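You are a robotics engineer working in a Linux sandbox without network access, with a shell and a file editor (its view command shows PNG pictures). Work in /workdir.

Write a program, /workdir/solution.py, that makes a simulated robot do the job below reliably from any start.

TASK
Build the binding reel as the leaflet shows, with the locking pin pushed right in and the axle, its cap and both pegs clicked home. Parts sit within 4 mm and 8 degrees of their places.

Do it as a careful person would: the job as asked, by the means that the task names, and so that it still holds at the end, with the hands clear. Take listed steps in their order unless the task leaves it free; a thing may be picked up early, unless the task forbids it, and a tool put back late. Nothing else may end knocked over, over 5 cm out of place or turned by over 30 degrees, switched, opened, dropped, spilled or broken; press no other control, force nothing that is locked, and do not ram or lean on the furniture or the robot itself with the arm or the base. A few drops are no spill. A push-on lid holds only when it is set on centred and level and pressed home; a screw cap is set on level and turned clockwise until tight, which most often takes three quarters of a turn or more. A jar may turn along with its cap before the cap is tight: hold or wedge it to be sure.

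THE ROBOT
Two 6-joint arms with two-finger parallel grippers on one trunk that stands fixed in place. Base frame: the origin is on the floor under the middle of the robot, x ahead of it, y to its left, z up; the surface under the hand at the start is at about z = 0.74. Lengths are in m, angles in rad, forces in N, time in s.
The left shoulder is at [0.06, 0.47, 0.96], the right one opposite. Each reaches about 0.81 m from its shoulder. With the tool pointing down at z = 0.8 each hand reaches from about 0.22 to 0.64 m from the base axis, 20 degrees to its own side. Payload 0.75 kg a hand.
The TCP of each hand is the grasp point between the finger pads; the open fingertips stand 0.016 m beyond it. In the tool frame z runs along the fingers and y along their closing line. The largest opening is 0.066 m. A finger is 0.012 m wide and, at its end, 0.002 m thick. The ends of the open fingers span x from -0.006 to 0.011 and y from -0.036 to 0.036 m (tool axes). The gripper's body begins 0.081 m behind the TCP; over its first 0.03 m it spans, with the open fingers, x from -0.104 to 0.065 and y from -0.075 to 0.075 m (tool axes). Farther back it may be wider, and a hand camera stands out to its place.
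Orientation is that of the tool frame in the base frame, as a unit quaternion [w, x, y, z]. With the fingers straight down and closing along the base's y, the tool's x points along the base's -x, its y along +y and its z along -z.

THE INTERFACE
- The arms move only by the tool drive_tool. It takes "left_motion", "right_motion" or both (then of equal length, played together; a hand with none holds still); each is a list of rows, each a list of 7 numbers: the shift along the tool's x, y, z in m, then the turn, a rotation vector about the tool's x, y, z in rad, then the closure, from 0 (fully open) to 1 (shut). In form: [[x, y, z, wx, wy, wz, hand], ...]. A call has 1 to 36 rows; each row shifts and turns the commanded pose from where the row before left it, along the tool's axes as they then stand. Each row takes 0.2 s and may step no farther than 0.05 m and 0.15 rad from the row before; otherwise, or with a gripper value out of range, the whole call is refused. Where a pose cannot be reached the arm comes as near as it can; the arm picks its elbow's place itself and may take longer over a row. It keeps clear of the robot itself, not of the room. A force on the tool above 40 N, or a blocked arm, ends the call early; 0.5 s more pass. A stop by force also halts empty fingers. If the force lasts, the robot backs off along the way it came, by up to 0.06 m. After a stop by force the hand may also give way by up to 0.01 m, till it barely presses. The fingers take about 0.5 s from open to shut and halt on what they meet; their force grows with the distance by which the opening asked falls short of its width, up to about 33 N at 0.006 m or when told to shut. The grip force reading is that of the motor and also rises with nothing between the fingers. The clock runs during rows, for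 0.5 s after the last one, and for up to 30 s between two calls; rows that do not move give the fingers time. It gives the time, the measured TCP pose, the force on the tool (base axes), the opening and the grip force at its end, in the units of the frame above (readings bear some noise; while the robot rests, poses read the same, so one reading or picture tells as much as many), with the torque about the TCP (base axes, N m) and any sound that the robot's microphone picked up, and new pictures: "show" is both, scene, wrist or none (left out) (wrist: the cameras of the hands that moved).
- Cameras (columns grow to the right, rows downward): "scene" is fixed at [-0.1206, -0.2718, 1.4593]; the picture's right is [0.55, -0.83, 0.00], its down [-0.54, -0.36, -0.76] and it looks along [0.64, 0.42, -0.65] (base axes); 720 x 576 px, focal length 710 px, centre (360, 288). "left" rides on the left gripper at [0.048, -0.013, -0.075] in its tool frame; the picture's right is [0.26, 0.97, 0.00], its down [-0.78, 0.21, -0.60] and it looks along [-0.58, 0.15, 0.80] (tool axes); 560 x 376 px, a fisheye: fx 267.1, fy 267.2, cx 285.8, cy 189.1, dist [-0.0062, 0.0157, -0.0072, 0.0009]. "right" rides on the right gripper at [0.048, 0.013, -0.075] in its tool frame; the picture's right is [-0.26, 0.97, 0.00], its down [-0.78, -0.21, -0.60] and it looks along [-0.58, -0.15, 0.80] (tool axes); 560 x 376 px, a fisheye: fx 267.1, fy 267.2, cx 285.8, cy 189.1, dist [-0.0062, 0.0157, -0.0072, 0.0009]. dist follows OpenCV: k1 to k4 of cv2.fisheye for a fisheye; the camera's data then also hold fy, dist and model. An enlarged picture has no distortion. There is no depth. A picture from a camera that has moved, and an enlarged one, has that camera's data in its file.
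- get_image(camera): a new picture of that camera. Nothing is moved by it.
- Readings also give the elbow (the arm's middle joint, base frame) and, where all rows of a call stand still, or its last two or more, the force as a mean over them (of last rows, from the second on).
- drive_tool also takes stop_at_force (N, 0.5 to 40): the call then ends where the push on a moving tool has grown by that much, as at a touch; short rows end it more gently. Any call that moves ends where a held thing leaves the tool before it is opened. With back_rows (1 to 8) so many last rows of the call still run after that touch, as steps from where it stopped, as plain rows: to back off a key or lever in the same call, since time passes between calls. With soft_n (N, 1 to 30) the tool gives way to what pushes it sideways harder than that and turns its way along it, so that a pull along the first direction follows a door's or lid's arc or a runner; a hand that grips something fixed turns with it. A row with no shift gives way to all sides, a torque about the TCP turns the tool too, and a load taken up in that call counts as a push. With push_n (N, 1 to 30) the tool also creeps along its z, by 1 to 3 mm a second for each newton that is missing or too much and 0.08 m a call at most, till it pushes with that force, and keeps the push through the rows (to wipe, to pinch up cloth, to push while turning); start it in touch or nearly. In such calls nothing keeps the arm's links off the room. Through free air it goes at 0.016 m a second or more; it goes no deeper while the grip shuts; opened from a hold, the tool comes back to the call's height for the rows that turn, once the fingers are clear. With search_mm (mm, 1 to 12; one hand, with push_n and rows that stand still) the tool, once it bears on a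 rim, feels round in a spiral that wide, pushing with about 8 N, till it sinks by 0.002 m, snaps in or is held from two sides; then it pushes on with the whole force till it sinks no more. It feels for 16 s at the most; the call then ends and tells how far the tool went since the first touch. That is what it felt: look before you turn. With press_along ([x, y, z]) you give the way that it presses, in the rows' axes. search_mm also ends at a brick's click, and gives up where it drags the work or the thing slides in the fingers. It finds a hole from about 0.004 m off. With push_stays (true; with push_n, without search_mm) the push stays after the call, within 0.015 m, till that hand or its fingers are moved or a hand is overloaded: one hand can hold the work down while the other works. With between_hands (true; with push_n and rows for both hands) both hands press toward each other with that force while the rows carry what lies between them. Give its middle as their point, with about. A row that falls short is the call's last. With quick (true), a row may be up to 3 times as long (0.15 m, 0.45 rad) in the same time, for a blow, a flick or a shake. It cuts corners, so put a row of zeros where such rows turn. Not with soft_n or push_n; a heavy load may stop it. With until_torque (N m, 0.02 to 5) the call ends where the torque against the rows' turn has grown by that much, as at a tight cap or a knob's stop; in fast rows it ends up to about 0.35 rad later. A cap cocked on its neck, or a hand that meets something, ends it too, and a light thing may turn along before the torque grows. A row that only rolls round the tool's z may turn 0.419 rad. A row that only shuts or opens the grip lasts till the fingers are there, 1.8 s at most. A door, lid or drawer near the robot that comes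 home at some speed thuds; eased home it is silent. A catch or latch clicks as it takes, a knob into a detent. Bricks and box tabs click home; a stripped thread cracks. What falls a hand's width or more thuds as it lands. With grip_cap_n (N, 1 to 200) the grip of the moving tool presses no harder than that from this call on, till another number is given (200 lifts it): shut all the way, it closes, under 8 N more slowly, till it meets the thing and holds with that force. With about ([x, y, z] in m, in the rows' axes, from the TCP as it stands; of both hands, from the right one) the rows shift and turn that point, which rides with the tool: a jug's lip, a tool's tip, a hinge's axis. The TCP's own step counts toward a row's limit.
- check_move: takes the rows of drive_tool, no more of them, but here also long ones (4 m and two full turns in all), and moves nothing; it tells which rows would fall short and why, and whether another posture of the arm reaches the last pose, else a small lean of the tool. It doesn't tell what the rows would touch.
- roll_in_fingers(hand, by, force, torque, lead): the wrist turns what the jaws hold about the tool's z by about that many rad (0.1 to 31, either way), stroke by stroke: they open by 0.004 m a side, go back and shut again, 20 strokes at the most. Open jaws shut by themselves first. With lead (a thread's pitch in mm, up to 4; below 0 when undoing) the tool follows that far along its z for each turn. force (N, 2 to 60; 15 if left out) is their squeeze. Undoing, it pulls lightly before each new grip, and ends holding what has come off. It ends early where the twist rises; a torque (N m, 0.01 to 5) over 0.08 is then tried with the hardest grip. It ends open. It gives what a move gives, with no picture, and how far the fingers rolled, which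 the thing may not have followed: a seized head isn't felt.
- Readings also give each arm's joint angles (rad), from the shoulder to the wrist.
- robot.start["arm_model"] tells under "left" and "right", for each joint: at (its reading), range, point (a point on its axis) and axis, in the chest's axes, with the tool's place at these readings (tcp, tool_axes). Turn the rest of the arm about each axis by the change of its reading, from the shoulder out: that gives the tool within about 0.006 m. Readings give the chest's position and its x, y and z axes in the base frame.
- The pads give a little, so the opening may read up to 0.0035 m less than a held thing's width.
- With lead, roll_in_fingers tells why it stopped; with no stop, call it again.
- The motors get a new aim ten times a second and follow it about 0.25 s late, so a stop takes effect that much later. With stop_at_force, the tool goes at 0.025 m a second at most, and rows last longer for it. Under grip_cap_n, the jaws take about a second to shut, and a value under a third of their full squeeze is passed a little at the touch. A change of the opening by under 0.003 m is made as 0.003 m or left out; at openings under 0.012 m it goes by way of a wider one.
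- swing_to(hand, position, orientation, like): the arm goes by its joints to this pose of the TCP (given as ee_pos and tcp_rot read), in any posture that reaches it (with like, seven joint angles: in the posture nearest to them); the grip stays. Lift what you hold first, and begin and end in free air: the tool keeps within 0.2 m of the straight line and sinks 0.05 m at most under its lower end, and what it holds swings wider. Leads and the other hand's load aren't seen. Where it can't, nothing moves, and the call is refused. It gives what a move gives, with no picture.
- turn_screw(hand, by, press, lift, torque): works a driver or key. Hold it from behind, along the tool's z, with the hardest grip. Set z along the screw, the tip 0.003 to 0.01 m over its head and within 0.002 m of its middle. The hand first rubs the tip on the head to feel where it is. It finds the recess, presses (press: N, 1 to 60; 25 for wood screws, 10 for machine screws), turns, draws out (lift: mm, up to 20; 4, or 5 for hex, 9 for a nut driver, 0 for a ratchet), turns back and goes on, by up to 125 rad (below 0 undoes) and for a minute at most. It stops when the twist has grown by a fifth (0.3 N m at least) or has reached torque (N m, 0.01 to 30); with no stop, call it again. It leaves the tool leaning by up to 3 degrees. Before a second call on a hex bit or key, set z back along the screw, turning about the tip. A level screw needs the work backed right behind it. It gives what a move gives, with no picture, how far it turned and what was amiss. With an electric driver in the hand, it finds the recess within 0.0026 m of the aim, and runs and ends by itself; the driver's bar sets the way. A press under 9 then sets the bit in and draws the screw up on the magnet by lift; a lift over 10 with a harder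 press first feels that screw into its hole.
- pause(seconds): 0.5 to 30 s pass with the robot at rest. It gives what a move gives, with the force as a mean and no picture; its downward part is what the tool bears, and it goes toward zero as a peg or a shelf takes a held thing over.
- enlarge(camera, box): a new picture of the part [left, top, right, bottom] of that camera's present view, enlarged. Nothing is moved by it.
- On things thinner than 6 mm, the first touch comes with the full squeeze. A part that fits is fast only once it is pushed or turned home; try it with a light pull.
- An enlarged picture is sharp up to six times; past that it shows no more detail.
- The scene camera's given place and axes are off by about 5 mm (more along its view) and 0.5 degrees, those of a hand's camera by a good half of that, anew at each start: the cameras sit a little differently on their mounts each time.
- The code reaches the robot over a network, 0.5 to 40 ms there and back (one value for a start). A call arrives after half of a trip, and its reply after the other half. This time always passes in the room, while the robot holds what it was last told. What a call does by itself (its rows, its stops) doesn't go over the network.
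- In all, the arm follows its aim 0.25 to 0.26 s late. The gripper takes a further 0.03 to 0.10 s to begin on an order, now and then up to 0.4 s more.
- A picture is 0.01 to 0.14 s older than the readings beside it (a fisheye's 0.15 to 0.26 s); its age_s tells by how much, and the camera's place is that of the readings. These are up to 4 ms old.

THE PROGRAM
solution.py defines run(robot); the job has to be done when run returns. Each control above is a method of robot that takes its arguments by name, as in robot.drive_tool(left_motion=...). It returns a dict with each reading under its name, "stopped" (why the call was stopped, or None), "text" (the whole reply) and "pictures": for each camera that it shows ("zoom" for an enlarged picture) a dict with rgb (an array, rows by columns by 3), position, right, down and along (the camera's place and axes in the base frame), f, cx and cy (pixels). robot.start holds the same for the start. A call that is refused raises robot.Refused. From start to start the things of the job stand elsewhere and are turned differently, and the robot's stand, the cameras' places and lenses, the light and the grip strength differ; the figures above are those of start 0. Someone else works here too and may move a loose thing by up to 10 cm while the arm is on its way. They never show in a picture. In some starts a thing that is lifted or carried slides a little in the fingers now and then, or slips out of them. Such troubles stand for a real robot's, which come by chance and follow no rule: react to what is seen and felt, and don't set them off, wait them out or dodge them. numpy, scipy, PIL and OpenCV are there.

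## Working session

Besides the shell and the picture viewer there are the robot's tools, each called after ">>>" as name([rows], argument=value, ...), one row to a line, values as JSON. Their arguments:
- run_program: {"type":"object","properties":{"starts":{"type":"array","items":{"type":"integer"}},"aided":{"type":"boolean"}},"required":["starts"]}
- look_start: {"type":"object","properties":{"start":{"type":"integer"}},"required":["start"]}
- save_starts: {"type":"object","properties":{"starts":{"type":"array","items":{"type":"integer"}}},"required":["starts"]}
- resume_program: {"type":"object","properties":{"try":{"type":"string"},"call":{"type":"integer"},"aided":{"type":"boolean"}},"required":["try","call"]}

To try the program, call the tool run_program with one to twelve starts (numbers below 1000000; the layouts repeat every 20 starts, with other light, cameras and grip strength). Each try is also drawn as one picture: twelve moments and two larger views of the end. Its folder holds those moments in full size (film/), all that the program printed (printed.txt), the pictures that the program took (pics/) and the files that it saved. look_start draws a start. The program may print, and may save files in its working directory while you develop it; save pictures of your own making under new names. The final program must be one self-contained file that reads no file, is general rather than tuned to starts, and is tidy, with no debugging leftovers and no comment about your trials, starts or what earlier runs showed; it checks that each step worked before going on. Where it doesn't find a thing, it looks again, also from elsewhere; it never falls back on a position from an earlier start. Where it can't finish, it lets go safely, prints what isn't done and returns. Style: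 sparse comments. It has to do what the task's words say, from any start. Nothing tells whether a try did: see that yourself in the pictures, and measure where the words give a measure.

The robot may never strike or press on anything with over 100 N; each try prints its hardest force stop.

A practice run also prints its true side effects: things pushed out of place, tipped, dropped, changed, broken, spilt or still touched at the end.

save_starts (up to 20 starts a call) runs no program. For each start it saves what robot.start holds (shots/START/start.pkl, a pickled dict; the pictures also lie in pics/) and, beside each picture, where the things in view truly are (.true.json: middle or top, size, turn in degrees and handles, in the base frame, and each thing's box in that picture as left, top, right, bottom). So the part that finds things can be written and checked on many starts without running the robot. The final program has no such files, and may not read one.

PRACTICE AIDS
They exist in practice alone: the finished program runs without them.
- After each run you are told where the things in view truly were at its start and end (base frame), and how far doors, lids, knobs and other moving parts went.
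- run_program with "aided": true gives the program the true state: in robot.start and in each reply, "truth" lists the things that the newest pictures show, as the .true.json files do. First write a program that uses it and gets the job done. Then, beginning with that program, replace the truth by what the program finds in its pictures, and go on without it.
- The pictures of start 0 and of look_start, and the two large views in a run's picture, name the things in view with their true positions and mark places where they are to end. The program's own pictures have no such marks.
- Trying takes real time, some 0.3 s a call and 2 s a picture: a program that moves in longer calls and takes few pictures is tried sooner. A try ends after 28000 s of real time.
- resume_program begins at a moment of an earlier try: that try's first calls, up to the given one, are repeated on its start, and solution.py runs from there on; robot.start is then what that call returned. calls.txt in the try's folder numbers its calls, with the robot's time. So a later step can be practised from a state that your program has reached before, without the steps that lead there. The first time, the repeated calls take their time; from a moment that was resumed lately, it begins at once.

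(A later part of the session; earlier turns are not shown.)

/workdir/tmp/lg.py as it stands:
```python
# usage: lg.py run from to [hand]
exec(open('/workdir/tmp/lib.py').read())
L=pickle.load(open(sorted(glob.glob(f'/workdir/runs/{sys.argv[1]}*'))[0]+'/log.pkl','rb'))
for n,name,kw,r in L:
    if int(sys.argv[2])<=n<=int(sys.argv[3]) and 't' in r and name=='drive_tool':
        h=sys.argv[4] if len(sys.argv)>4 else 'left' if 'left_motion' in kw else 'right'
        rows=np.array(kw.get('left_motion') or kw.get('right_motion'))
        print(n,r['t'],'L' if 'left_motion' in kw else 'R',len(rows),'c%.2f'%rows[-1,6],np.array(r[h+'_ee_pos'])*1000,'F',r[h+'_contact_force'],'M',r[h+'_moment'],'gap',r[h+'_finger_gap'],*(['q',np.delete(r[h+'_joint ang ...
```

>>> run_program(starts=[165,172,174,175,176,177,178,179,300,302,304,311], aided=true)

```text
start 165: the program ran to its end; ended at 1876 s after 1203 calls; force stops 0; side effects: none; picture: runs/048_start165/film.png
truly, at the start (base frame, m): reel base middle [0.507, 0.109, 0.766], turned 45.0 degrees; reel post middle [0.581, 0.513, 0.808], turned -99.0 degrees; locking pin middle [0.434, 0.527, 0.757], turned -93.0 degrees; spacer middle [0.424, -0.138, 0.761], turned -163.0 degrees; plain disc middle [0.569, -0.109, 0.803], turned -166.0 degrees; binding roll middle [0.569, -0.176, 0.786], turned -163.0 degrees; crank disc middle [0.569, -0.257, 0.803], turned 90.0 degrees; guide bar middle [0.513, 0.421, 0.754], turned -129.0 degrees; reel axle middle [0.445, 0.423, 0.765], turned -94.0 degrees; axle cap middle [0.424, -0.22, 0.762], turned 93.0 degrees; guide peg middle [0.59, 0.422, 0.776], turned -93.0 degrees; guide peg middle [0.587, 0.362, 0.776], turned -93.0 degrees; green parts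 tray middle [0.494, -0.19, 0.755], turned -90.0 degrees
truly, at the end (base frame, m): reel base middle [0.457, 0.127, 0.766], turned 173.0 degrees; reel post middle [0.533, 0.096, 0.822], turned -7.0 degrees; locking pin middle [0.534, 0.105, 0.778], turned 175.0 degrees; plain disc middle [0.493, 0.1, 0.86], turned 84.0 degrees; binding roll middle [0.473, 0.102, 0.86], turned 84.0 degrees; crank disc middle [0.44, 0.106, 0.859], turned 83.0 degrees; guide bar middle [0.488, 0.184, 0.798], turned 174.0 degrees; axle cap middle [0.439, 0.107, 0.86], turned 82.0 degrees; guide peg middle [0.514, 0.182, 0.778], turned -107.0 degrees; guide peg middle [0.462, 0.188, 0.778], turned 153.0 degrees; red parts tray middle [0.492, 0.448, 0.754], turned -94.0 degrees
Trying again: the left hand lost its load.
 END

start 172: the program ran to its end; ended at 1239 s after 813 calls; force stops 0; side effects: none; picture: runs/048_start172/film.png
truly, at the start (base frame, m): reel base middle [0.483, 0.308, 0.766], turned -94.0 degrees; reel post middle [0.579, 0.66, 0.808], turned -96.0 degrees; locking pin middle [0.432, 0.665, 0.757], turned -90.0 degrees; spacer middle [0.416, 0.02, 0.761], turned -161.0 degrees; plain disc middle [0.56, 0.055, 0.803], turned -163.0 degrees; binding roll middle [0.563, -0.012, 0.786], turned -161.0 degrees; crank disc middle [0.566, -0.093, 0.803], turned 93.0 degrees; guide bar middle [0.522, 0.561, 0.754], turned -105.0 degrees; reel axle middle [0.449, 0.562, 0.765], turned -91.0 degrees; axle cap middle [0.419, -0.062, 0.762], turned 95.0 degrees; guide peg middle [0.594, 0.57, 0.776], turned -90.0 degrees; guide peg middle [0.594, 0.51, 0.776], turned -90.0 degrees; green parts tray middle [0.488, -0.029, 0.755], turned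 -88.0 degrees; red parts tray middle [0.494, 0.59, 0.754], turned -90.0 degrees; binding reel leaflet middle [0.827, 0.297, 0.873], turned -102.0 degrees
truly, at the end (base frame, m): reel base middle [0.455, 0.21, 0.766], turned 174.0 degrees; reel post middle [0.531, 0.179, 0.822], turned -6.0 degrees; locking pin middle [0.532, 0.189, 0.778], turned 175.0 degrees; plain disc middle [0.492, 0.183, 0.861], turned 83.0 degrees; binding roll middle [0.472, 0.186, 0.86], turned 85.0 degrees; crank disc middle [0.439, 0.189, 0.859], turned 84.0 degrees; guide bar middle [0.486, 0.268, 0.798], turned 174.0 degrees; reel axle middle [0.482, 0.185, 0.861], turned -92.0 degrees; axle cap middle [0.437, 0.189, 0.86], turned 84.0 degrees; guide peg middle [0.512, 0.266, 0.778], turned -137.0 degrees; guide peg middle [0.46, 0.271, 0.778], turned -133.0 degrees; red parts tray middle [0.493, 0.59, 0.754], turned -90.0 degrees
Trying again: the right hand lost its load.
 END

start 174: the program ran to its end; ended at 1322 s after 856 calls; force stops 1, the hardest at 40 N; side effects: none; picture: runs/048_start174/film.png
truly, at the start (base frame, m): reel base middle [0.404, 0.222, 0.766], turned -16.0 degrees; reel post middle [0.544, 0.602, 0.808], turned -114.0 degrees; locking pin middle [0.407, 0.654, 0.757], turned -109.0 degrees; spacer middle [0.37, -0.093, 0.761], turned -155.0 degrees; plain disc middle [0.509, -0.045, 0.803], turned -158.0 degrees; binding roll middle [0.518, -0.111, 0.786], turned -155.0 degrees; crank disc middle [0.529, -0.192, 0.803], turned 98.0 degrees; guide bar middle [0.46, 0.576, 0.754], turned 74.0 degrees; reel axle middle [0.39, 0.551, 0.765], turned -109.0 degrees; axle cap middle [0.381, -0.175, 0.762], turned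 101.0 degrees; guide peg middle [0.53, 0.512, 0.776], turned -109.0 degrees; guide peg middle [0.511, 0.455, 0.776], turned -109.0 degrees; green parts tray middle [0.446, -0.136, 0.755], turned -82.0 degrees
truly, at the end (base frame, m): reel base middle [0.4, 0.127, 0.766], turned 173.0 degrees; reel post middle [0.476, 0.096, 0.822], turned -7.0 degrees; locking pin middle [0.477, 0.105, 0.778], turned 174.0 degrees; plain disc middle [0.436, 0.1, 0.86], turned 84.0 degrees; binding roll middle [0.416, 0.103, 0.86], turned 83.0 degrees; crank disc middle [0.383, 0.107, 0.859], turned 83.0 degrees; guide bar middle [0.431, 0.185, 0.798], turned -6.0 degrees; axle cap middle [0.382, 0.107, 0.86], turned 81.0 degrees; guide peg middle [0.457, 0.183, 0.778], turned 67.0 degrees; guide peg middle [0.405, 0.188, 0.778], turned 83.0 degrees; red parts tray middle [0.439, 0.563, 0.754], turned -109.0 degrees
END

start 175: the program ran to its end; ended at 1217 s after 835 calls; force stops 0; side effects: none; picture: runs/048_start175/film.png
truly, at the start (base frame, m): reel base middle [0.477, 0.205, 0.766], turned -156.0 degrees; reel post middle [0.579, 0.61, 0.808], turned -96.0 degrees; locking pin middle [0.432, 0.615, 0.757], turned -90.0 degrees; spacer middle [0.416, -0.036, 0.761], turned -168.0 degrees; plain disc middle [0.563, -0.021, 0.803], turned -171.0 degrees; binding roll middle [0.557, -0.088, 0.786], turned -168.0 degrees; crank disc middle [0.549, -0.169, 0.803], turned 85.0 degrees; guide bar middle [0.509, 0.511, 0.754], turned -72.0 degrees; reel axle middle [0.449, 0.512, 0.765], turned -91.0 degrees; axle cap middle [0.408, -0.118, 0.762], turned 88.0 degrees; guide peg middle [0.594, 0.52, 0.776], turned -90.0 degrees; guide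 peg middle [0.594, 0.46, 0.776], turned -90.0 degrees; green parts tray middle [0.481, -0.095, 0.755], turned -95.0 degrees
truly, at the end (base frame, m): reel base middle [0.45, 0.152, 0.766], turned 178.0 degrees; reel post middle [0.528, 0.126, 0.822], turned -3.0 degrees; locking pin middle [0.529, 0.136, 0.778], turned 177.0 degrees; spacer middle [0.5, 0.127, 0.861], turned 87.0 degrees; plain disc middle [0.488, 0.128, 0.86], turned 85.0 degrees; binding roll middle [0.468, 0.129, 0.86], turned 88.0 degrees; crank disc middle [0.434, 0.13, 0.859], turned 87.0 degrees; guide bar middle [0.477, 0.211, 0.798], turned -3.0 degrees; reel axle middle [0.478, 0.128, 0.861], turned -88.0 degrees; axle cap middle [0.433, 0.13, 0.86], turned 86.0 degrees; guide peg middle [0.503, 0.211, 0.778], turned -134.0 degrees; guide peg middle [0.451, 0.214, 0.778], turned -115.0 degrees; red parts tray middle [0.493, 0.54, 0.754], turned -90.0 degrees
END

start 176: the program ran to its end; ended at 1564 s after 1061 calls; force stops 0; side effects: none; picture: runs/048_start176/film.png
truly, at the start (base frame, m): reel base middle [0.479, 0.109, 0.766], turned 133.0 degrees; reel post middle [0.543, 0.494, 0.808], turned -110.0 degrees; locking pin middle [0.402, 0.535, 0.757], turned -104.0 degrees; spacer middle [0.36, -0.179, 0.761], turned -163.0 degrees; plain disc middle [0.505, -0.151, 0.803], turned -166.0 degrees; binding roll middle [0.505, -0.218, 0.786], turned -163.0 degrees; crank disc middle [0.505, -0.299, 0.803], turned 90.0 degrees; guide bar middle [0.466, 0.434, 0.754], turned 26.0 degrees; reel axle middle [0.393, 0.431, 0.765], turned -105.0 degrees; axle cap middle [0.36, -0.261, 0.762], turned 93.0 degrees; guide peg middle [0.536, 0.403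, 0.776], turned -104.0 degrees; guide peg middle [0.521, 0.345, 0.776], turned -104.0 degrees; green parts tray middle [0.43, -0.232, 0.755], turned -90.0 degrees
truly, at the end (base frame, m): reel base middle [0.418, 0.1, 0.766], turned 172.0 degrees; reel post middle [0.493, 0.067, 0.822], turned -9.0 degrees; locking pin middle [0.495, 0.076, 0.778], turned 172.0 degrees; spacer middle [0.467, 0.071, 0.861], turned 81.0 degrees; plain disc middle [0.455, 0.073, 0.861], turned 81.0 degrees; binding roll middle [0.435, 0.075, 0.86], turned 81.0 degrees; crank disc middle [0.401, 0.08, 0.859], turned 81.0 degrees; guide bar middle [0.452, 0.157, 0.798], turned -8.0 degrees; reel axle middle [0.445, 0.074, 0.861], turned -96.0 degrees; axle cap middle [0.4, 0.08, 0.86], turned 78.0 degrees; guide peg middle [0.477, 0.154, 0.778], turned -147.0 degrees; guide peg middle [0.426, 0.161, 0.778], turned 122.0 degrees; red parts tray middle [0.442, 0.448, 0.754], turned -105.0 degrees; green parts tray middle [0.43, -0.232, 0.755], turned -90.0 degrees
END

start 177: the program ran to its end; ended at 1227 s after 810 calls; force stops 0; side effects: none; picture: runs/048_start177/film.png
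truly, at the start (base frame, m): reel base middle [0.46, 0.248, 0.766], turned 152.0 degrees; reel post middle [0.564, 0.604, 0.808], turned -94.0 degrees; locking pin middle [0.417, 0.606, 0.757], turned -89.0 degrees; spacer middle [0.417, -0.091, 0.761], turned -155.0 degrees; plain disc middle [0.556, -0.043, 0.803], turned -158.0 degrees; binding roll middle [0.565, -0.11, 0.786], turned -155.0 degrees; crank disc middle [0.576, -0.19, 0.803], turned 98.0 degrees; guide bar middle [0.489, 0.493, 0.754], turned -88.0 degrees; reel axle middle [0.436, 0.504, 0.765], turned -89.0 degrees; axle cap middle [0.427, -0.172, 0.762], turned 101.0 degrees; guide peg middle [0.581, 0.515, 0.776], turned -89.0 degrees; guide peg middle [0.583, 0.455, 0.776], turned -89.0 degrees; green parts tray middle [0.493, -0.133, 0.755], turned -82.0 degrees
truly, at the end (base frame, m): reel base middle [0.44, 0.131, 0.766], turned 178.0 degrees; reel post middle [0.518, 0.106, 0.822], turned -3.0 degrees; locking pin middle [0.519, 0.116, 0.778], turned 177.0 degrees; plain disc middle [0.478, 0.107, 0.86], turned 88.0 degrees; binding roll middle [0.458, 0.109, 0.86], turned 88.0 degrees; crank disc middle [0.425, 0.109, 0.859], turned 86.0 degrees; guide bar middle [0.467, 0.192, 0.798], turned -3.0 degrees; axle cap middle [0.424, 0.11, 0.86], turned 85.0 degrees; guide peg middle [0.493, 0.191, 0.778], turned -116.0 degrees; guide peg middle [0.441, 0.193, 0.778], turned 127.0 degrees; red parts tray middle [0.479, 0.533, 0.754], turned -89.0 degrees
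END

start 178: the program ran to its end; ended at 1199 s after 821 calls; force stops 0; side effects: none; picture: runs/048_start178/film.png
truly, at the start (base frame, m): reel base middle [0.417, 0.146, 0.766], turned -153.0 degrees; reel post middle [0.534, 0.546, 0.808], turned -99.0 degrees; locking pin middle [0.388, 0.559, 0.757], turned -93.0 degrees; spacer middle [0.369, -0.095, 0.761], turned -162.0 degrees; plain disc middle [0.514, -0.063, 0.803], turned -165.0 degrees; binding roll middle [0.515, -0.13, 0.786], turned -162.0 degrees; crank disc middle [0.516, -0.211, 0.803], turned 91.0 degrees; guide bar middle [0.447, 0.458, 0.754], turned 85.0 degrees; reel axle middle [0.399, 0.455, 0.765], turned -94.0 degrees; axle cap middle [0.371, -0.177, 0.762], turned 94.0 degrees; guide peg middle [0.54, 0.395, 0.776], turned -93.0 degrees; green parts tray middle [0.44, -0.146, 0.755], turned -89.0 degrees
truly, at the end (base frame, m): reel base middle [0.408, 0.123, 0.766], turned 167.0 degrees; reel post middle [0.481, 0.084, 0.822], turned -12.0 degrees; locking pin middle [0.483, 0.093, 0.778], turned 168.0 degrees; plain disc middle [0.443, 0.092, 0.861], turned 77.0 degrees; binding roll middle [0.423, 0.097, 0.86], turned 76.0 degrees; crank disc middle [0.39, 0.105, 0.859], turned 74.0 degrees; guide bar middle [0.446, 0.178, 0.798], turned 168.0 degrees; axle cap middle [0.389, 0.105, 0.86], turned 75.0 degrees; guide peg middle [0.471, 0.172, 0.778], turned -108.0 degrees; guide peg middle [0.42, 0.183, 0.778], turned -115.0 degrees; red parts tray middle [0.445, 0.481, 0.754], turned -93.0 degrees
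END

start 179: the program ran to its end; ended at 1221 s after 801 calls; force stops 0; side effects: none; picture: runs/048_start179/film.png
truly, at the start (base frame, m): reel base middle [0.402, 0.217, 0.766], turned -109.0 degrees; reel post middle [0.474, 0.612, 0.808], turned -94.0 degrees; locking pin middle [0.327, 0.611, 0.757], turned -88.0 degrees; spacer middle [0.317, -0.064, 0.761], turned -164.0 degrees; plain disc middle [0.463, -0.039, 0.803], turned -167.0 degrees; binding roll middle [0.461, -0.106, 0.786], turned -164.0 degrees; crank disc middle [0.459, -0.187, 0.803], turned 89.0 degrees; guide bar middle [0.43, 0.547, 0.754], turned 62.0 degrees; reel axle middle [0.348, 0.509, 0.765], turned -88.0 degrees; axle cap middle [0.315, -0.146, 0.762], turned 92.0 degrees; guide peg middle [0.493, 0.523, 0.776], turned -88.0 degrees; guide peg middle [0.495, 0.463, 0.776], turned -88.0 degrees; green parts tray middle [0.386, -0.118, 0.755], turned -91.0 degrees; binding reel leaflet middle [0.689, 0.187, 0.873], turned -84.0 degrees
truly, at the end (base frame, m): reel base middle [0.345, 0.137, 0.766], turned 176.0 degrees; reel post middle [0.422, 0.11, 0.822], turned -4.0 degrees; locking pin middle [0.423, 0.119, 0.778], turned 177.0 degrees; spacer middle [0.395, 0.112, 0.861], turned 84.0 degrees; plain disc middle [0.382, 0.112, 0.86], turned 87.0 degrees; binding roll middle [0.362, 0.114, 0.86], turned 84.0 degrees; crank disc middle [0.329, 0.116, 0.859], turned 85.0 degrees; guide bar middle [0.373, 0.196, 0.798], turned -4.0 degrees; reel axle middle [0.373, 0.113, 0.861], turned -93.0 degrees; axle cap middle [0.328, 0.116, 0.86], turned 83.0 degrees; guide peg middle [0.399, 0.195, 0.778], turned 41.0 degrees; guide peg middle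 [0.347, 0.199, 0.778], turned 89.0 degrees; red parts tray middle [0.391, 0.539, 0.754], turned -88.0 degrees
Trying again: the right hand lost its load.
 END

start 300: the program ran to its end; ended at 2240 s after 1024 calls; force stops 1, the hardest at 40 N; side effects: none; picture: runs/048_start300/film.png
truly, at the start (base frame, m): reel base middle [0.465, 0.23, 0.766], turned -24.0 degrees; reel post middle [0.579, 0.611, 0.808], turned -96.0 degrees; locking pin middle [0.432, 0.616, 0.757], turned -90.0 degrees; spacer middle [0.421, -0.079, 0.761], turned -161.0 degrees; plain disc middle [0.565, -0.047, 0.803], turned -164.0 degrees; binding roll middle [0.567, -0.114, 0.786], turned -161.0 degrees; crank disc middle [0.569, -0.195, 0.803], turned 92.0 degrees; guide bar middle [0.524, 0.491, 0.754], turned -90.0 degrees; reel axle middle [0.449, 0.513, 0.765], turned -91.0 degrees; axle cap middle [0.423, -0.161, 0.762], turned 95.0 degrees; guide peg middle [0.594, 0.521, 0.776], turned -90.0 degrees; guide peg middle [0.594, 0.461, 0.776], turned -90.0 degrees; green parts tray middle [0.492, -0.13, 0.755], turned -89.0 degrees; binding reel leaflet middle [0.795, 0.185, 0.873], turned -97.0 degrees
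truly, at the end (base frame, m): reel base middle [0.464, 0.23, 0.766], turned -24.0 degrees; reel post middle [0.579, 0.611, 0.808], turned -96.0 degrees; locking pin middle [0.432, 0.616, 0.757], turned -90.0 degrees; spacer middle [0.431, -0.07, 0.761], turned -177.0 degrees; plain disc middle [0.555, 0.212, 0.766], turned 116.0 degrees; binding roll middle [0.576, -0.103, 0.786], turned 2.0 degrees; crank disc middle [0.58, -0.185, 0.803], turned 93.0 degrees; guide bar middle [0.524, 0.491, 0.754], turned -90.0 degrees; reel axle middle [0.449, 0.513, 0.765], turned -91.0 degrees; axle cap middle [0.434, -0.152, 0.762], turned -179.0 degrees; guide peg middle [0.594, 0.521, 0.776], turned -90.0 degrees; guide peg middle [0.594, 0.461, 0.776], turned -90.0 degrees; red parts tray middle [0.494, 0.541, 0.754], turned -90.0 degrees
Trying again: the fingers missed the plain disc.
 Trying again: the fingers missed the plain disc.
 Trying again: the fingers missed the plain disc.
 Trying again: the fingers missed the plain disc.
 END

start 302: the program ran to its end; ended at 2067 s after 906 calls; force stops 0; side effects: none; picture: runs/048_start302/film.png
truly, at the start (base frame, m): reel base middle [0.41, 0.207, 0.766], turned 170.0 degrees; reel post middle [0.545, 0.542, 0.808], turned -111.0 degrees; locking pin middle [0.405, 0.586, 0.757], turned -105.0 degrees; spacer middle [0.359, -0.111, 0.761], turned -153.0 degrees; plain disc middle [0.497, -0.059, 0.803], turned -156.0 degrees; binding roll middle [0.508, -0.125, 0.786], turned -153.0 degrees; crank disc middle [0.522, -0.205, 0.803], turned 100.0 degrees; guide bar middle [0.442, 0.477, 0.754], turned -109.0 degrees; reel axle middle [0.393, 0.482, 0.765], turned -106.0 degrees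; axle cap middle [0.373, -0.192, 0.762], turned 103.0 degrees; guide peg middle [0.535, 0.451, 0.776], turned -105.0 degrees; guide peg middle [0.519, 0.393, 0.776], turned -105.0 degrees; green parts tray middle [0.437, -0.151, 0.755], turned -80.0 degrees
truly, at the end (base frame, m): reel base middle [0.421, 0.204, 0.766], turned 171.0 degrees; reel post middle [0.545, 0.542, 0.808], turned -111.0 degrees; locking pin middle [0.405, 0.586, 0.757], turned -105.0 degrees; spacer middle [0.359, -0.111, 0.761], turned 10.0 degrees; plain disc middle [0.38, 0.204, 0.766], turned 147.0 degrees; binding roll middle [0.508, -0.125, 0.786], turned 10.0 degrees; crank disc middle [0.522, -0.204, 0.803], turned 100.0 degrees; guide bar middle [0.442, 0.477, 0.754], turned -109.0 degrees; reel axle middle [0.393, 0.482, 0.765], turned -106.0 degrees; axle cap middle [0.373, -0.192, 0.762], turned 10.0 degrees; guide peg middle [0.535, 0.451, 0.776], turned -105.0 degrees; guide peg middle [0.519, 0.393, 0.776], turned -105.0 degrees; red parts tray middle [0.444, 0.497, 0.754], turned -105.0 degrees
Trying again: the left hand lost its load.
 Trying again: the left hand lost its load.
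 Trying again: the left hand lost its load.
 Trying again: the left hand lost its load.
 END

start 304: the program ran to its end; ended at 1596 s after 797 calls; force stops 0; side effects: none; picture: runs/048_start304/film.png
truly, at the start (base frame, m): reel base middle [0.451, 0.225, 0.766], turned -58.0 degrees; reel post middle [0.579, 0.61, 0.808], turned -96.0 degrees; locking pin middle [0.432, 0.615, 0.757], turned -90.0 degrees; spacer middle [0.415, -0.053, 0.761], turned -162.0 degrees; plain disc middle [0.559, -0.021, 0.803], turned -165.0 degrees; binding roll middle [0.56, -0.088, 0.786], turned -162.0 degrees; crank disc middle [0.562, -0.169, 0.803], turned 91.0 degrees; guide bar middle [0.524, 0.49, 0.754], turned -90.0 degrees; reel axle middle [0.449, 0.512, 0.765], turned -91.0 degrees; axle cap middle [0.416, -0.135, 0.762], turned 94.0 degrees; guide peg middle [0.594, 0.52, 0.776], turned -90.0 degrees; guide peg middle [0.594, 0.46, 0.776], turned -90.0 degrees; green parts tray middle [0.486, -0.104, 0.755], turned -89.0 degrees
truly, at the end (base frame, m): reel base middle [0.451, 0.225, 0.766], turned -58.0 degrees; reel post middle [0.579, 0.61, 0.808], turned -96.0 degrees; locking pin middle [0.432, 0.615, 0.757], turned -90.0 degrees; spacer middle [0.415, -0.053, 0.761], turned 162.0 degrees; plain disc middle [0.456, 0.195, 0.766], turned 99.0 degrees; binding roll middle [0.56, -0.088, 0.786], turned 162.0 degrees; crank disc middle [0.562, -0.169, 0.803], turned 91.0 degrees; guide bar middle [0.524, 0.49, 0.754], turned -90.0 degrees; reel axle middle [0.449, 0.512, 0.765], turned -91.0 degrees; axle cap middle [0.416, -0.135, 0.762], turned 93.0 degrees; guide peg middle [0.594, 0.52, 0.776], turned -90.0 degrees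; guide peg middle [0.594, 0.46, 0.776], turned -90.0 degrees; green parts tray middle [0.486, -0.104, 0.755], turned -89.0 degrees; binding reel leaflet middle [0.795, 0.198, 0.873], turned -80.0 degrees; red parts tray middle [0.494, 0.54, 0.754], turned -90.0 degrees
FAILED <run_path>.Slip: the left hand lost its load

start 311: the program ran to its end; ended at 1949 s after 671 calls; force stops 0; side effects: none; picture: runs/048_start311/film.png
truly, at the start (base frame, m): reel base middle [0.456, 0.289, 0.766], turned -78.0 degrees; reel post middle [0.529, 0.66, 0.808], turned -96.0 degrees; locking pin middle [0.382, 0.665, 0.757], turned -90.0 degrees; spacer middle [0.366, -0.025, 0.761], turned -171.0 degrees; plain disc middle [0.514, -0.016, 0.803], turned -173.0 degrees; binding roll middle [0.505, -0.082, 0.786], turned -171.0 degrees; crank disc middle [0.494, -0.162, 0.803], turned 83.0 degrees; guide bar middle [0.464, 0.584, 0.754], turned -84.0 degrees; reel axle middle [0.399, 0.562, 0.765], turned -91.0 degrees; axle cap middle [0.355, -0.106, 0.762], turned 85.0 degrees; guide peg middle [0.544, 0.57, 0.776], turned -90.0 degrees; guide peg middle [0.544, 0.51, 0.776], turned -90.0 degrees; green parts tray middle [0.428, -0.086, 0.755], turned -98.0 degrees
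truly, at the end (base frame, m): reel base middle [0.456, 0.289, 0.766], turned -78.0 degrees; reel post middle [0.529, 0.66, 0.808], turned -96.0 degrees; locking pin middle [0.382, 0.665, 0.757], turned -90.0 degrees; spacer middle [0.366, -0.025, 0.761], turned -146.0 degrees; plain disc middle [0.514, -0.016, 0.803], turned -150.0 degrees; binding roll middle [0.505, -0.082, 0.786], turned -145.0 degrees; crank disc middle [0.457, 0.241, 0.771], turned 154.0 degrees; guide bar middle [0.464, 0.584, 0.754], turned -84.0 degrees; reel axle middle [0.399, 0.562, 0.765], turned -91.0 degrees; axle cap middle [0.355, -0.106, 0.762], turned 84.0 degrees; guide peg middle [0.544, 0.57, 0.776], turned -90.0 degrees; guide peg middle [0.544, 0.51, 0.776], turned -90.0 degrees; red parts tray middle [0.444, 0.59, 0.754], turned -90.0 degrees
END
```

```bash
cd /workdir; grep -H "^RESULT" runs/048_start3*/trace.txt | sed 's/runs\/048_start//; s/\/trace.txt:RESULT//; s/ disc//; s/the \(left\|right\) hand lost its load/LOST/; s/the fingers missed the plain disc/MISS/' | cut -c1-130
```

```text
300 plain left slow fail LOST [48.3 47.6] [0.9 4.9] tilt 0
300 plain left slower fail MISS [49.  0.] [0.5 6.9] tilt 0
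300 plain left soft fail LOST [50. 49.] [-1.1  0.9] tilt 1
300 plain left steps OK [48.3 47.9 47.9 47.9 47.9 47.9 47.9] [0.7 1.9 2.7 3.1 3. ] tilt 0
300 plain left steps OK [47.9 47.9 47.9 47.9 47.9 47.9 47.9] [0.9 2.  2.3 2.4 2.6] tilt 1
300 plain left soft fail LOST [49.7 48.3] [-0.3  4.2] tilt 1
300 plain left slow fail MISS [47.9  0. ] [-0.9  4.5] tilt 0
300 plain left soft fail LOST [49.7 48.6] [0.3 2.9] tilt 1
300 plain left slow fail MISS [48.3  0. ] [0.8 6.9] tilt 0
300 plain left slow late LOST [48.6 48.6 48.6] [1.2 3.2] tilt 1
300 plain left free fail MISS [47.6  0. ] [2.8 6.8] tilt 0
300 plain left slower fail MISS [48.6  0. ] [1.2 6.9] tilt 2
300 plain left soft fail MISS [49.7 24.1] [-0.4  5.8] tilt 1
300 plain left slower fail MISS [48.6  0. ] [1.  7.7] tilt 1
300 plain left steps fail MISS [48.3 47.9  0.   0.   0. ] [0.9 2.3 7.  7.4 7.7] tilt 1
300 plain right skew -0.50 fail MISS [] [] tilt 2
300 plain right skew 0.50 fail the right arm was stopped: stopped in row 5 (right hand): the force on the tool passed its limit at
300 plain right skew 0.50 fail MISS [] [] tilt 1
300 plain left steps OK [48.6 47.9 47.9 47.9 47.9 47.9 47.6] [0.3 1.3 1.8 1.7 1.9] tilt 1
300 plain left slow OK [48.6 47.9 47.9 47.9] [0.5 2.4] tilt 1
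300 plain left steps fail MISS [48.6  0.   0.   0.   0. ] [0.4 6.3 7.  7.4 7.6] tilt 1
300 plain left soft OK [50.  48.3 48.3 48.3] [0.4 5.9] tilt 1
300 plain left soft OK [50.  48.6 48.6 48.3] [-0.4  3. ] tilt 1
300 plain left soft fail MISS [49.7 25.9] [-0.   7.4] tilt 1
300 plain left slower OK [48.3 47.9 47.9 47.9] [0.5 2. ] tilt 1
300 plain left slow OK [48.3 47.9 47.9 47.9] [1.1 3.3] tilt 1
300 plain left slower fail MISS [48.6  0. ] [0.3 6.3] tilt 1
300 plain left slow fail MISS [48.6  0. ] [0.8 6.3] tilt 1
300 plain left soft fail MISS [49.7 21.7] [0.2 6.4] tilt 0
300 plain left slow OK [48.3 47.9 47.9 47.6] [1.3 2.9] tilt 1
300 plain left slower fail MISS [48.3  0. ] [0.9 7. ] tilt 1
300 plain left slow fail MISS [48.6  0. ] [-0.1  6.2] tilt 1
300 plain left slow fail MISS [48.6  0. ] [0.7 6.6] tilt 0
300 plain left steps fail MISS [48.6 47.9 47.6  0.   0. ] [0.6 2.  2.5 6.9 7.9] tilt 0
300 plain left slow fail MISS [49.  0.] [-0.7  6. ] tilt 1
300 plain left slower fail MISS [48.6  0. ] [0.8 7.1] tilt 1
300 plain left slower fail MISS [48.6  0. ] [0.9 6.7] tilt 1
302 plain left soft fail LOST [49.8 48.3] [0.2 4.7] tilt 1
302 plain left soft fail MISS [49.5 42. ] [-0.5  5. ] tilt 1
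302 plain left slower fail LOST [48.8 48. ] [0.  2.7] tilt 0
302 plain left slow fail MISS [49.  0.] [-0.2  7.6] tilt 0
302 plain left slower fail MISS [49.  0.] [0.5 7. ] tilt 0
302 plain left slower fail LOST [49.5 48.5] [-0.2  3.4] tilt 0
302 plain left slower fail LOST [49.  47.5] [-0.2  5.4] tilt 0
302 plain left slow fail LOST [49. 48.] [0.2 5.5] tilt 0
302 plain left slow fail LOST [49. 48.] [0.  5.8] tilt 0
302 plain left slower fail LOST [49.3 48. ] [-0.1  5.2] tilt 0
302 plain left slower OK [49.5 48.3 48.3 48. ] [0.  2.1] tilt 0
302 plain left steps fail LOST [49.  48.5 48.3 48.  48. ] [0.3 1.6 2.7 3.5 4.5] tilt 0
302 plain left steps fail LOST [49.  48.3 48.3 48.3 48.3] [0.1 1.5 1.8 2.1 2.2] tilt 1
302 plain left soft fail LOST [50. 48.] [0.  4.1] tilt 1
302 plain left steps fail LOST [49.  48.5 48.3 48.3 48.3] [0.8 2.1 2.8 2.8 2.9] tilt 1
302 plain left soft OK [50.5 48.5 48.5 48.5] [-0.9  3. ] tilt 0
302 plain left free OK [48. 48. 48. 48.] [1.6 5.5] tilt 0
302 plain left slow OK [48.5 48.3 48.3 48. ] [0.1 3.7] tilt 0
302 plain left slow OK [49.3 48.  48.  48. ] [-0.1  3.1] tilt 0
302 plain left soft OK [50.  48.3 48.3 48.3] [-0.7  4.7] tilt 0
302 plain left soft OK [50.3 48.3 48.3 48.3] [-0.2  2.8] tilt 1
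302 plain left slow OK [48.8 48.3 48.3 48.3] [0.7 6. ] tilt 0
302 plain left slow OK [48.8 48.  48.  48. ] [0.3 3. ] tilt 1
302 plain left soft OK [50.5 48.3 48.3 48.3] [-0.5  2.3] tilt 0
302 plain right skew -0.50 OK [7.5 7.5] [] tilt 0
302 plain left slow fail LOST [49. 48.] [0.2 5.3] tilt 0
302 plain left slow OK [49. 48. 48. 48.] [-0.1  5.3] tilt 0
302 plain left soft OK [49.8 48.3 48.3 48.3] [-0.3  3.8] tilt 0
302 plain left soft OK [50.  48.3 48.3 48.3] [-0.3  3.6] tilt 0
302 plain left slower OK [49. 48. 48. 48.] [-0.1  2.6] tilt 0
304 plain left soft fail LOST [49.5 47.8] [-0.2  4.9] tilt 1
304 plain left steps fail MISS [48.6 47.4  0.   0.   0. ] [0.5 2.8 6.6 7.7 7.8] tilt 1
304 plain left slower fail MISS [48.5  0. ] [0.5 6.3] tilt 2
304 plain left steps fail LOST [48.7 48.5 48.  47.8 47.7] [0.8 3.  4.2 5.5 6.3] tilt 1
304 plain left steps fail MISS [49.2  0.   0.   0.   0. ] [0.  6.2 7.1 7.5 7.7] tilt 0
304 plain left slow OK [48.4 48.1 48.1 47.9] [1.5 6.6] tilt 1
304 plain left slow OK [47.9 47.8 47.8 47.8] [1.7 6.3] tilt 1
304 plain left slow OK [47.9 47.8 47.8 47.8] [0.7 7.9] tilt 1
304 plain left slower fail MISS [48.7  0. ] [0.6 6.4] tilt 1
304 plain left slower OK [48.  48.  48.  47.8] [0.9 1.6] tilt 1
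304 plain left slow OK [48.  47.8 47.8 47.8] [1.1 2.6] tilt 1
304 plain left free OK [47.7 47.7 47.7 47.7] [3.4 4.7] tilt 1
304 plain left slow OK [47.9 47.8 47.8 47.8] [1.2 6.2] tilt 1
304 plain left free OK [47.9 47.9 47.9 47.9] [2.  5.6] tilt 1
304 plain left steps OK [48.1 48.  48.  48.  47.9 47.9 47.9] [1.4 2.3 2.3 2.5 2.9] tilt 1
304 plain left slow fail MISS [48.5  0. ] [0.1 6.4] tilt 1
304 plain left steps fail MISS [48.3 47.7  0.   0.   0. ] [0.3 3.3 5.9 7.9 8.3] tilt 1
304 plain left slow OK [48.1 48.  48.  47.9] [0.8 4.4] tilt 1
304 plain left slower OK [48.2 48.  48.  48. ] [1.1 2.4] tilt 1
304 plain left slow OK [48.  47.9 47.9 47.9] [1.2 6.8] tilt 1
304 plain left slow OK [48.5 47.9 47.9 48. ] [1.5 3.2] tilt 1
304 plain left steps OK [48.1 48.  48.  48.  48.  48.  47.9] [1.2 2.4 2.7 2.7 2.8] tilt 1
304 plain left soft OK [49.7 48.3 48.3 48.2] [0.1 2.6] tilt 1
304 plain left steps OK [48.  47.9 47.8 47.8 47.8 47.8 47.8] [0.6 1.2 1.6 1.6 1.7] tilt 1
304 plain left slow OK [48.2 48.  47.8 47.8] [0.8 2.8] tilt 1
304 plain left slow OK [47.9 47.8 47.8 47.8] [1.3 3.8] tilt 1
304 plain left soft OK [49.8 48.3 48.3 48.3] [-0.6  1.7] tilt 1
311 crank left skew 0.00 OK [6.9 6.9] [] tilt 146
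311 crank left skew -0.33 OK [7.1 7.1] [] tilt 160
311 crank left skew 0.33 OK [6.9 6.9] [] tilt 161
311 crank left skew 0.50 OK [6.9 6.9] [] tilt 161
311 crank left skew -0.33 OK [7.1 7.1] [] tilt 161
311 crank left skew 0.33 OK [6.9 6.9] [] tilt 161
311 crank left skew -0.33 OK [6.9 6.9] [] tilt 161
311 crank left skew -0.33 OK [7.1 7.1] [] tilt 162
311 crank left skew -0.50 OK [6.9 6.9] [] tilt 161
311 crank left skew -0.50 OK [6.9 6.9] [] tilt 161
311 crank left skew -0.33 OK [6.9 6.9] [] tilt 161
311 crank left skew -0.33 OK [6.9 6.9] [] tilt 161
311 crank left skew 0.33 OK [6.9 6.9] [] tilt 161
311 crank left skew -0.33 OK [6.9 6.9] [] tilt 161
311 crank left skew -0.33 OK [7.1 7.1] [] tilt 162
311 crank left skew 0.33 OK [6.9 6.9] [] tilt 161
311 crank left skew -0.33 OK [6.9 6.9] [] tilt 161
311 crank left skew -0.50 OK [6.9 6.9] [] tilt 161
311 crank left skew -0.33 OK [6.9 6.9] [] tilt 162
311 crank left skew 0.33 OK [7.1 7.1] [] tilt 162
```

```bash
cd /workdir; for s in 165 172 174 175 176 177 178 179; do echo "-- $s"; grep -E "Trying|SEARCH|stopped in|^push|replan" runs/048_start$s/trace.txt | tail -n +5 | cut -c1-110 | awk '{printf "%s | ", $0} END {print ""}' | sed 's/drive_tool \[.stopped in row//g; s/(the readings[^|]*//g' | cut -c1-900; done
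```

```text
-- 165
push pin left 0.38 |    #506  9 (left hand): the held thing left the tool; the commanded pose is now the | Trying again: the left hand lost its load. | SEARCH axle [0.45 0.34 0.82] | 
-- 172
push pin left 0.41 |    #484  7 (right hand): the held thing left the tool; the commanded pose is now th | Trying again: the right hand lost its load. | SEARCH crank disc [ 0.54 -0.1   0.84] | 
-- 174
   #122  3 (left hand): the force on the tool passed its limit at 40 N (the reading | push pin left 0.47 | 
-- 175
push pin left 0.45 | 
-- 176
push pin left 0.42 | 
-- 177
push pin left 0.45 | push spacer left 0.36 | 
-- 178
push pin left 0.44 | SEARCH plain disc [ 0.51 -0.06  0.8 ] | 
-- 179
push pin left 0.54 |    #398  7 (right hand): the held thing left the tool; the commanded pose is now th | Trying again: the right hand lost its load. | SEARCH plain disc [ 0.44 -0.04  0.84] | 
```

```bash
cd /workdir; grep -B14 -A8 "#122 drive" runs/048_start174/trace.txt | cut -c1-170; python3 tmp/lg.py 048_start174 112 126 | cut -c1-150; for s in 165 176; do grep "^==" runs/048_start$s/trace.txt | awk '{printf "%s%s ", $2, ($3=="call"? $4 : $5)} END {print ""}'; done
```

```text
    step 0.65 lag 1.8 z 16 drag 7.0 [13.4, 2.0, 1.4]
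    step 0.83 lag 2.9 z 17 drag 7.5 [12.5, 1.6, 1.5]
    step 1.0 lag 12.2 z 17 drag 9.5 [14.8, 3.7, 5.5]
    step 1 lag 11.4 z 17 drag 11.4 [15.3, 4.6, 9.2]
    step 1 lag 8.8 z 17 drag 12.9 [15.0, 6.0, 11.8]
    step 1 lag 7.8 z 17 drag 14.2 [16.1, 8.5, 13.2]
    step 1 lag 7.2 z 17 drag 15.4 [15.8, 9.1, 13.1]
    step 1 lag 1.2 z 17 drag 15.6 [13.8, 8.0, 13.7]
  shove left [0.06+0.09j 0.39-0.92j 0.06+0.j  ] [-0.14 -0.45 -0.88] part 0.99 strain 0.51
 #113 l: base 0.95/0.90/169 17.3mm 0.2d; red tray -; green tray 0.92/0.84/75 0.9mm 0.2d
  miss [-16.41  -1.01  -0.24] of -18.0
base off [-66.21  86.45  94.92] -1.0 0.81
 #118 l: base 0.98/0.97/132 0.5mm 0.3d
    step 0.29 lag 7.0 z 15 drag 7.3 [-21.8, -6.1, 17.2]
   #122 drive_tool ['stopped in row 3 (left hand): the force on the tool passed its limit at 40 N (the readings are from after the stop); the commanded pose is now the me
    step 0.49 lag 15.5 z 17 drag 9.3 [-0.2, 1.6, 1.0]
  shove left [-0.11-0.09j -0.39+0.92j  0.04+0.j  ] [-0.11  0.56 -0.82] part 0.32 strain 0.11
 #126 l: base 0.92/0.80/150 3.6mm 0.8d; red tray 0.86/0.67/34 1.1mm 0.1d; green tray -
  miss [ 1.36  3.32 -0.74] of -7.0
base off [-49.92  89.4   87.47] -1.0 0.81
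 #131 l: base 0.92/0.60/134 0.5mm 0.2d
    step 0.2 lag 5.0 z 12 drag 7.3 [-14.5, 3.7, 1.4]
    step 0.36 lag 1.7 z 13 drag 7.5 [-17.8, 2.2, 14.2]
114 241.2 L 3 c1.00 [442.6 157.9 838.3] F [1.2, -0.3, -2.5] M [-0.04, -0.04, 0.05] gap 0.0   
115 246.0 R 21 c0.00 [ 296.5 -513.7 1037.5] F [-1.6, -0.1, -0.7] M [0.03, -0.09, -0.02] gap 0.0659   
116 251.0 L 21 c1.00 [232.  308.6 817.6] F [1.6, -0.8, 1.7] M [-0.09, 0.01, 0.02] gap 0.0   
119 253.6 L 4 c1.00 [234.3 313.7 766.3] F [-1.3, 1.3, 1.5] M [0.07, 0.07, 0.03] gap 0.0   
120 254.5 L 2 c1.00 [235.5 314.4 766.6] F [-8.7, -1.3, 4.0] M [-0.17, -0.13, -0.13] gap 0.0   
121 256.3 L 6 c1.00 [259.4 324.7 769.3] F [-21.8, -6.1, 17.2] M [-0.15, -0.08, -0.06] gap 0.0   
122 257.4 L 4 c1.00 [268.2 329.3 771.2] F [-0.2, 1.6, 1.0] M [0.1, 0.04, 0.0] gap 0.0 the force on the tool passed its limit a  
123 258.3 L 2 c1.00 [258.9 325.  770.4] F [1.4, -1.8, -2.1] M [0.06, 0.0, -0.03] gap 0.0   
124 260.2 L 7 c1.00 [257.4 323.1 829.4] F [-0.1, 0.0, -3.7] M [-0.06, -0.08, -0.04] gap 0.0   
survey61 slid347 post404 pin491 axle594 spacer661 plain719 roll786 crank864 cap935 first1047 second1155 bar1202 end1203 
survey58 slid250 post300 pin405 axle483 spacer607 plain664 roll715 crank810 cap899 first955 second1008 bar1059 end1061 
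```

```bash
cd /workdir; grep -n "^RESULT.*skew" runs/048_start300/trace.txt | cut -c1-60; n=$(grep -n "^RESULT.*skew" runs/048_start300/trace.txt | head -1 | cut -d: -f1); sed -n "$((n-7)),$((n+24))p" runs/048_start300/trace.txt | cut -c1-170
```

```text
146:RESULT plain disc right skew -0.50 fail the fingers miss
157:RESULT plain disc right skew 0.50 fail the right arm was
162:RESULT plain disc right skew 0.50 fail the fingers misse
  gap 0.0 off [ 3.69 -4.65 -7.15  0.63  0.44 -1.4 ]
Trying again: the fingers missed the plain disc.
RESULT plain disc left steps fail the fingers missed the plain disc [48.3 47.9  0.   0.   0. ] [0.9 2.3 7.  7.4 7.7] tilt 1
fetch plain disc from None right [ 0.67  0.57 -0.48] 0.015 -0.5
 #483 r: plain disc 0.79/0.61/688 12.8mm 1.7d
  gap 0.0 off [ 6.1  -0.89  0.4  -0.96  0.65 -0.62]
Trying again: the fingers missed the plain disc.
RESULT plain disc right skew -0.50 fail the fingers missed the plain disc [] [] tilt 2
fetch plain disc from None left [ 0.85  0.15 -0.5 ] 0.015 0.5
 #505 l: plain disc 0.44/0.11/285 27.2mm 3.4d; plain disc 0.37/0.08/251 25.6mm 3.8d; plain disc 0.83/0.75/558 28.6mm 1.8d
  replan
fetch plain disc from None right [ 0.3   0.82 -0.49] 0.015 -0.5
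 #512 r: plain disc 0.72/0.49/590 5.6mm 2.6d
  replan
fetch plain disc from None right [ 0.3   0.82 -0.49] 0.015 0.5
 #518 r: plain disc 0.81/0.70/580 1.6mm 1.6d
   #519 drive_tool ['stopped in row 5 (right hand): the force on the tool passed its limit at 40 N (the readings are from after the stop); the commanded pose is now the m
Trying again: the right arm was stopped: stopped in row 5 (right hand): the force on the tool passed its limit at 40 N (the readings are from after the stop); the command
RESULT plain disc right skew 0.50 fail the right arm was stopped: stopped in row 5 (right hand): the force on the tool passed its limit at 40 N (the readings are from aft
fetch plain disc from None right [ 0.29  0.82 -0.5 ] 0.015 0.5
 #529 r: plain disc 0.80/0.64/608 0.9mm 0.6d
  gap 0.0 off [-6.01 13.89 -5.49 -1.46  1.13  0.66]
Trying again: the fingers missed the plain disc.
RESULT plain disc right skew 0.50 fail the fingers missed the plain disc [] [] tilt 1
fetch plain disc from None right [ 0.29  0.82 -0.5 ] 0.015 0.5
 #544 r: plain disc 0.81/0.69/502 10.5mm 0.5d
  replan
fetch plain disc from None left [ 0.57 -0.08 -0.82] 0.01 0
 #551 l: plain disc 0.89/0.86/637 3.4mm 1.2d
  gap 0.0479 off [ 2.72 -1.97  0.77 -0.15  0.94  2.6 ]
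 #573 l: plain disc 0.83/0.64/437 3.4mm 1.3d
  in hand [-0.67  0.88 -2.18 -1.14  0.42 -0.53]
```

```bash
cd /workdir; rm -f tmp/a.png; python3 tmp/v.py 048_start300 345 483 505 518 529; python3 tmp/lg.py 048_start300 483 500 right | cut -c1-150;  python3 tmp/lg.py 048_start300 518 540 right | cut -c1-150
```

```text
484 1087.6 R 5 c0.65 [430.  101.2 766.6] F [-5.1, -6.8, 8.7] M [-0.55, 0.59, 0.15] gap 0.0231   
485 1088.5 R 2 c0.65 [432.4 104.5 767.8] F [-5.0, -6.2, 9.7] M [-0.58, 0.75, 0.15] gap 0.0231   
486 1089.5 R 2 c0.65 [433.  104.5 767.4] F [-3.6, -2.5, 10.6] M [-0.58, 0.8, 0.0] gap 0.0231   
487 1090.5 R 2 c0.65 [433.2 104.2 767.2] F [-3.4, -2.4, 7.0] M [-0.52, 0.68, -0.05] gap 0.0231   
488 1091.4 R 2 c0.65 [434.3 102.9 766.6] F [-2.2, 2.3, 6.9] M [-0.31, 0.52, -0.38] gap 0.0231   
489 1092.4 R 2 c0.65 [434.4 102.9 766.5] F [-4.4, -1.7, 9.2] M [-0.37, 0.72, -0.33] gap 0.0231   
490 1093.3 R 2 c0.65 [437.5 100.  766.1] F [-4.2, 2.4, 8.2] M [-0.47, 0.74, -0.44] gap 0.0231   
491 1094.3 R 2 c0.65 [437.9  99.7 766.1] F [-3.3, 0.8, 6.4] M [-0.34, 0.67, -0.29] gap 0.0231   
492 1095.7 R 3 c1.00 [442.8  96.6 766.6] F [-2.7, 0.8, 6.8] M [-0.34, 0.61, -0.27] gap 0.0   
493 1097.0 R 3 c0.67 [447.3  93.2 766.5] F [-2.5, 1.1, 5.9] M [-0.15, 0.45, -0.36] gap 0.022   
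494 1097.9 L 2 c0.11 [447.3  93.2 766.5] F [-1.2, 0.8, 5.3] M [-0.23, 0.5, -0.37] gap 0.022   
495 1098.9 L 2 c0.11 [447.3  93.3 766.5] F [-1.6, 1.1, 6.4] M [-0.24, 0.48, -0.34] gap 0.022   
496 1099.8 R 2 c0.67 [452.6  90.4 767.2] F [-3.9, 1.7, 3.9] M [-0.21, 0.33, -0.41] gap 0.022   
497 1101.5 R 5 c0.67 [440.4  62.1 771.6] F [4.0, 6.8, -2.8] M [-0.05, 0.13, -0.03] gap 0.022   
498 1102.2 R 1 c0.67 [440.4  62.  771.7] F [3.2, 4.9, -2.6] M [-0.03, 0.09, 0.01] gap 0.022   
499 1111.9 R 31 c0.67 [ 333.9 -530.2 1057. ] F [2.7, -0.5, 1.7] M [-0.04, -0.07, 0.04] gap 0.022   
500 1113.3 L 3 c0.65 [ 333.7 -530.  1056.8] F [3.1, -0.1, 0.3] M [-0.06, -0.07, 0.02] gap 0.022   
519 1160.3 R 5 c0.65 [500.   92.1 782.6] F [-0.5, -0.5, 1.7] M [-0.46, 0.13, -0.09] gap 0.022  the force on the tool passed its limit   
520 1161.3 L 2 c0.65 [500.5  91.7 782.9] F [0.6, -0.5, 2.0] M [-0.44, 0.15, -0.09] gap 0.022   
521 1162.2 L 2 c0.65 [500.5  91.7 782.9] F [0.1, 0.4, 0.4] M [-0.22, 0.08, -0.05] gap 0.022   
522 1163.2 R 2 c0.65 [500.5  90.7 782.3] F [2.2, 2.4, -3.3] M [0.02, 0.01, 0.0] gap 0.022   
523 1164.9 R 5 c0.65 [471.3  63.2 780.9] F [3.4, 3.9, -3.6] M [-0.1, -0.02, -0.01] gap 0.022   
524 1165.6 R 1 c0.65 [471.3  63.2 781.1] F [3.1, 4.5, -3.6] M [-0.06, -0.06, -0.04] gap 0.022   
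525 1168.7 R 3 c0.65 [471.2  62.9 781.6] F [3.1, 4.1, -3.9] M [-0.04, 0.0, -0.04] gap 0.022   
526 1173.5 R 21 c0.65 [475.4  63.7 786.1] F [-1.7, -0.8, -1.2] M [0.06, 0.05, 0.02] gap 0.022   
530 1176.5 R 5 c0.65 [495.2  95.5 780.4] F [-7.4, -10.6, 10.6] M [-1.1, 0.44, -0.37] gap 0.022   
531 1177.5 R 2 c0.65 [498.9 100.1 782.2] F [-8.2, -10.2, 18.7] M [-2.03, 0.73, -0.58] gap 0.022   
532 1178.5 R 2 c0.65 [497.1 100.4 782.6] F [-12.9, -17.2, 27.6] M [-3.01, 1.04, -0.86] gap 0.022   
533 1179.4 R 2 c0.65 [496.9 100.4 782.8] F [-3.6, -3.9, 11.4] M [-1.1, 0.43, -0.17] gap 0.022   
534 1180.8 R 3 c1.00 [496.7 100.4 782.8] F [-3.7, -4.5, 8.0] M [-0.92, 0.27, -0.24] gap 0.0   
535 1182.1 R 3 c0.67 [496.6 100.4 782.8] F [-3.1, -4.3, 8.7] M [-0.96, 0.25, -0.23] gap 0.022   
536 1183.0 L 2 c0.65 [496.6 100.4 782.8] F [-3.0, -4.9, 8.9] M [-1.0, 0.32, -0.26] gap 0.022   
537 1184.0 R 2 c0.67 [496.6 100.4 782.8] F [-3.8, -5.2, 9.0] M [-0.98, 0.28, -0.3] gap 0.022   
538 1186.0 R 7 c0.67 [468.8  66.1 774.3] F [4.7, 6.0, -2.2] M [-0.24, -0.01, 0.02] gap 0.022   
539 1186.7 R 1 c0.67 [468.8  66.  774.3] F [3.2, 4.5, -0.9] M [-0.19, -0.03, -0.02] gap 0.022   
540 1189.4 R 3 c0.65 [468.6  65.2 774.4] F [2.6, 3.4, -2.4] M [-0.07, -0.02, -0.06] gap 0.022   
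```

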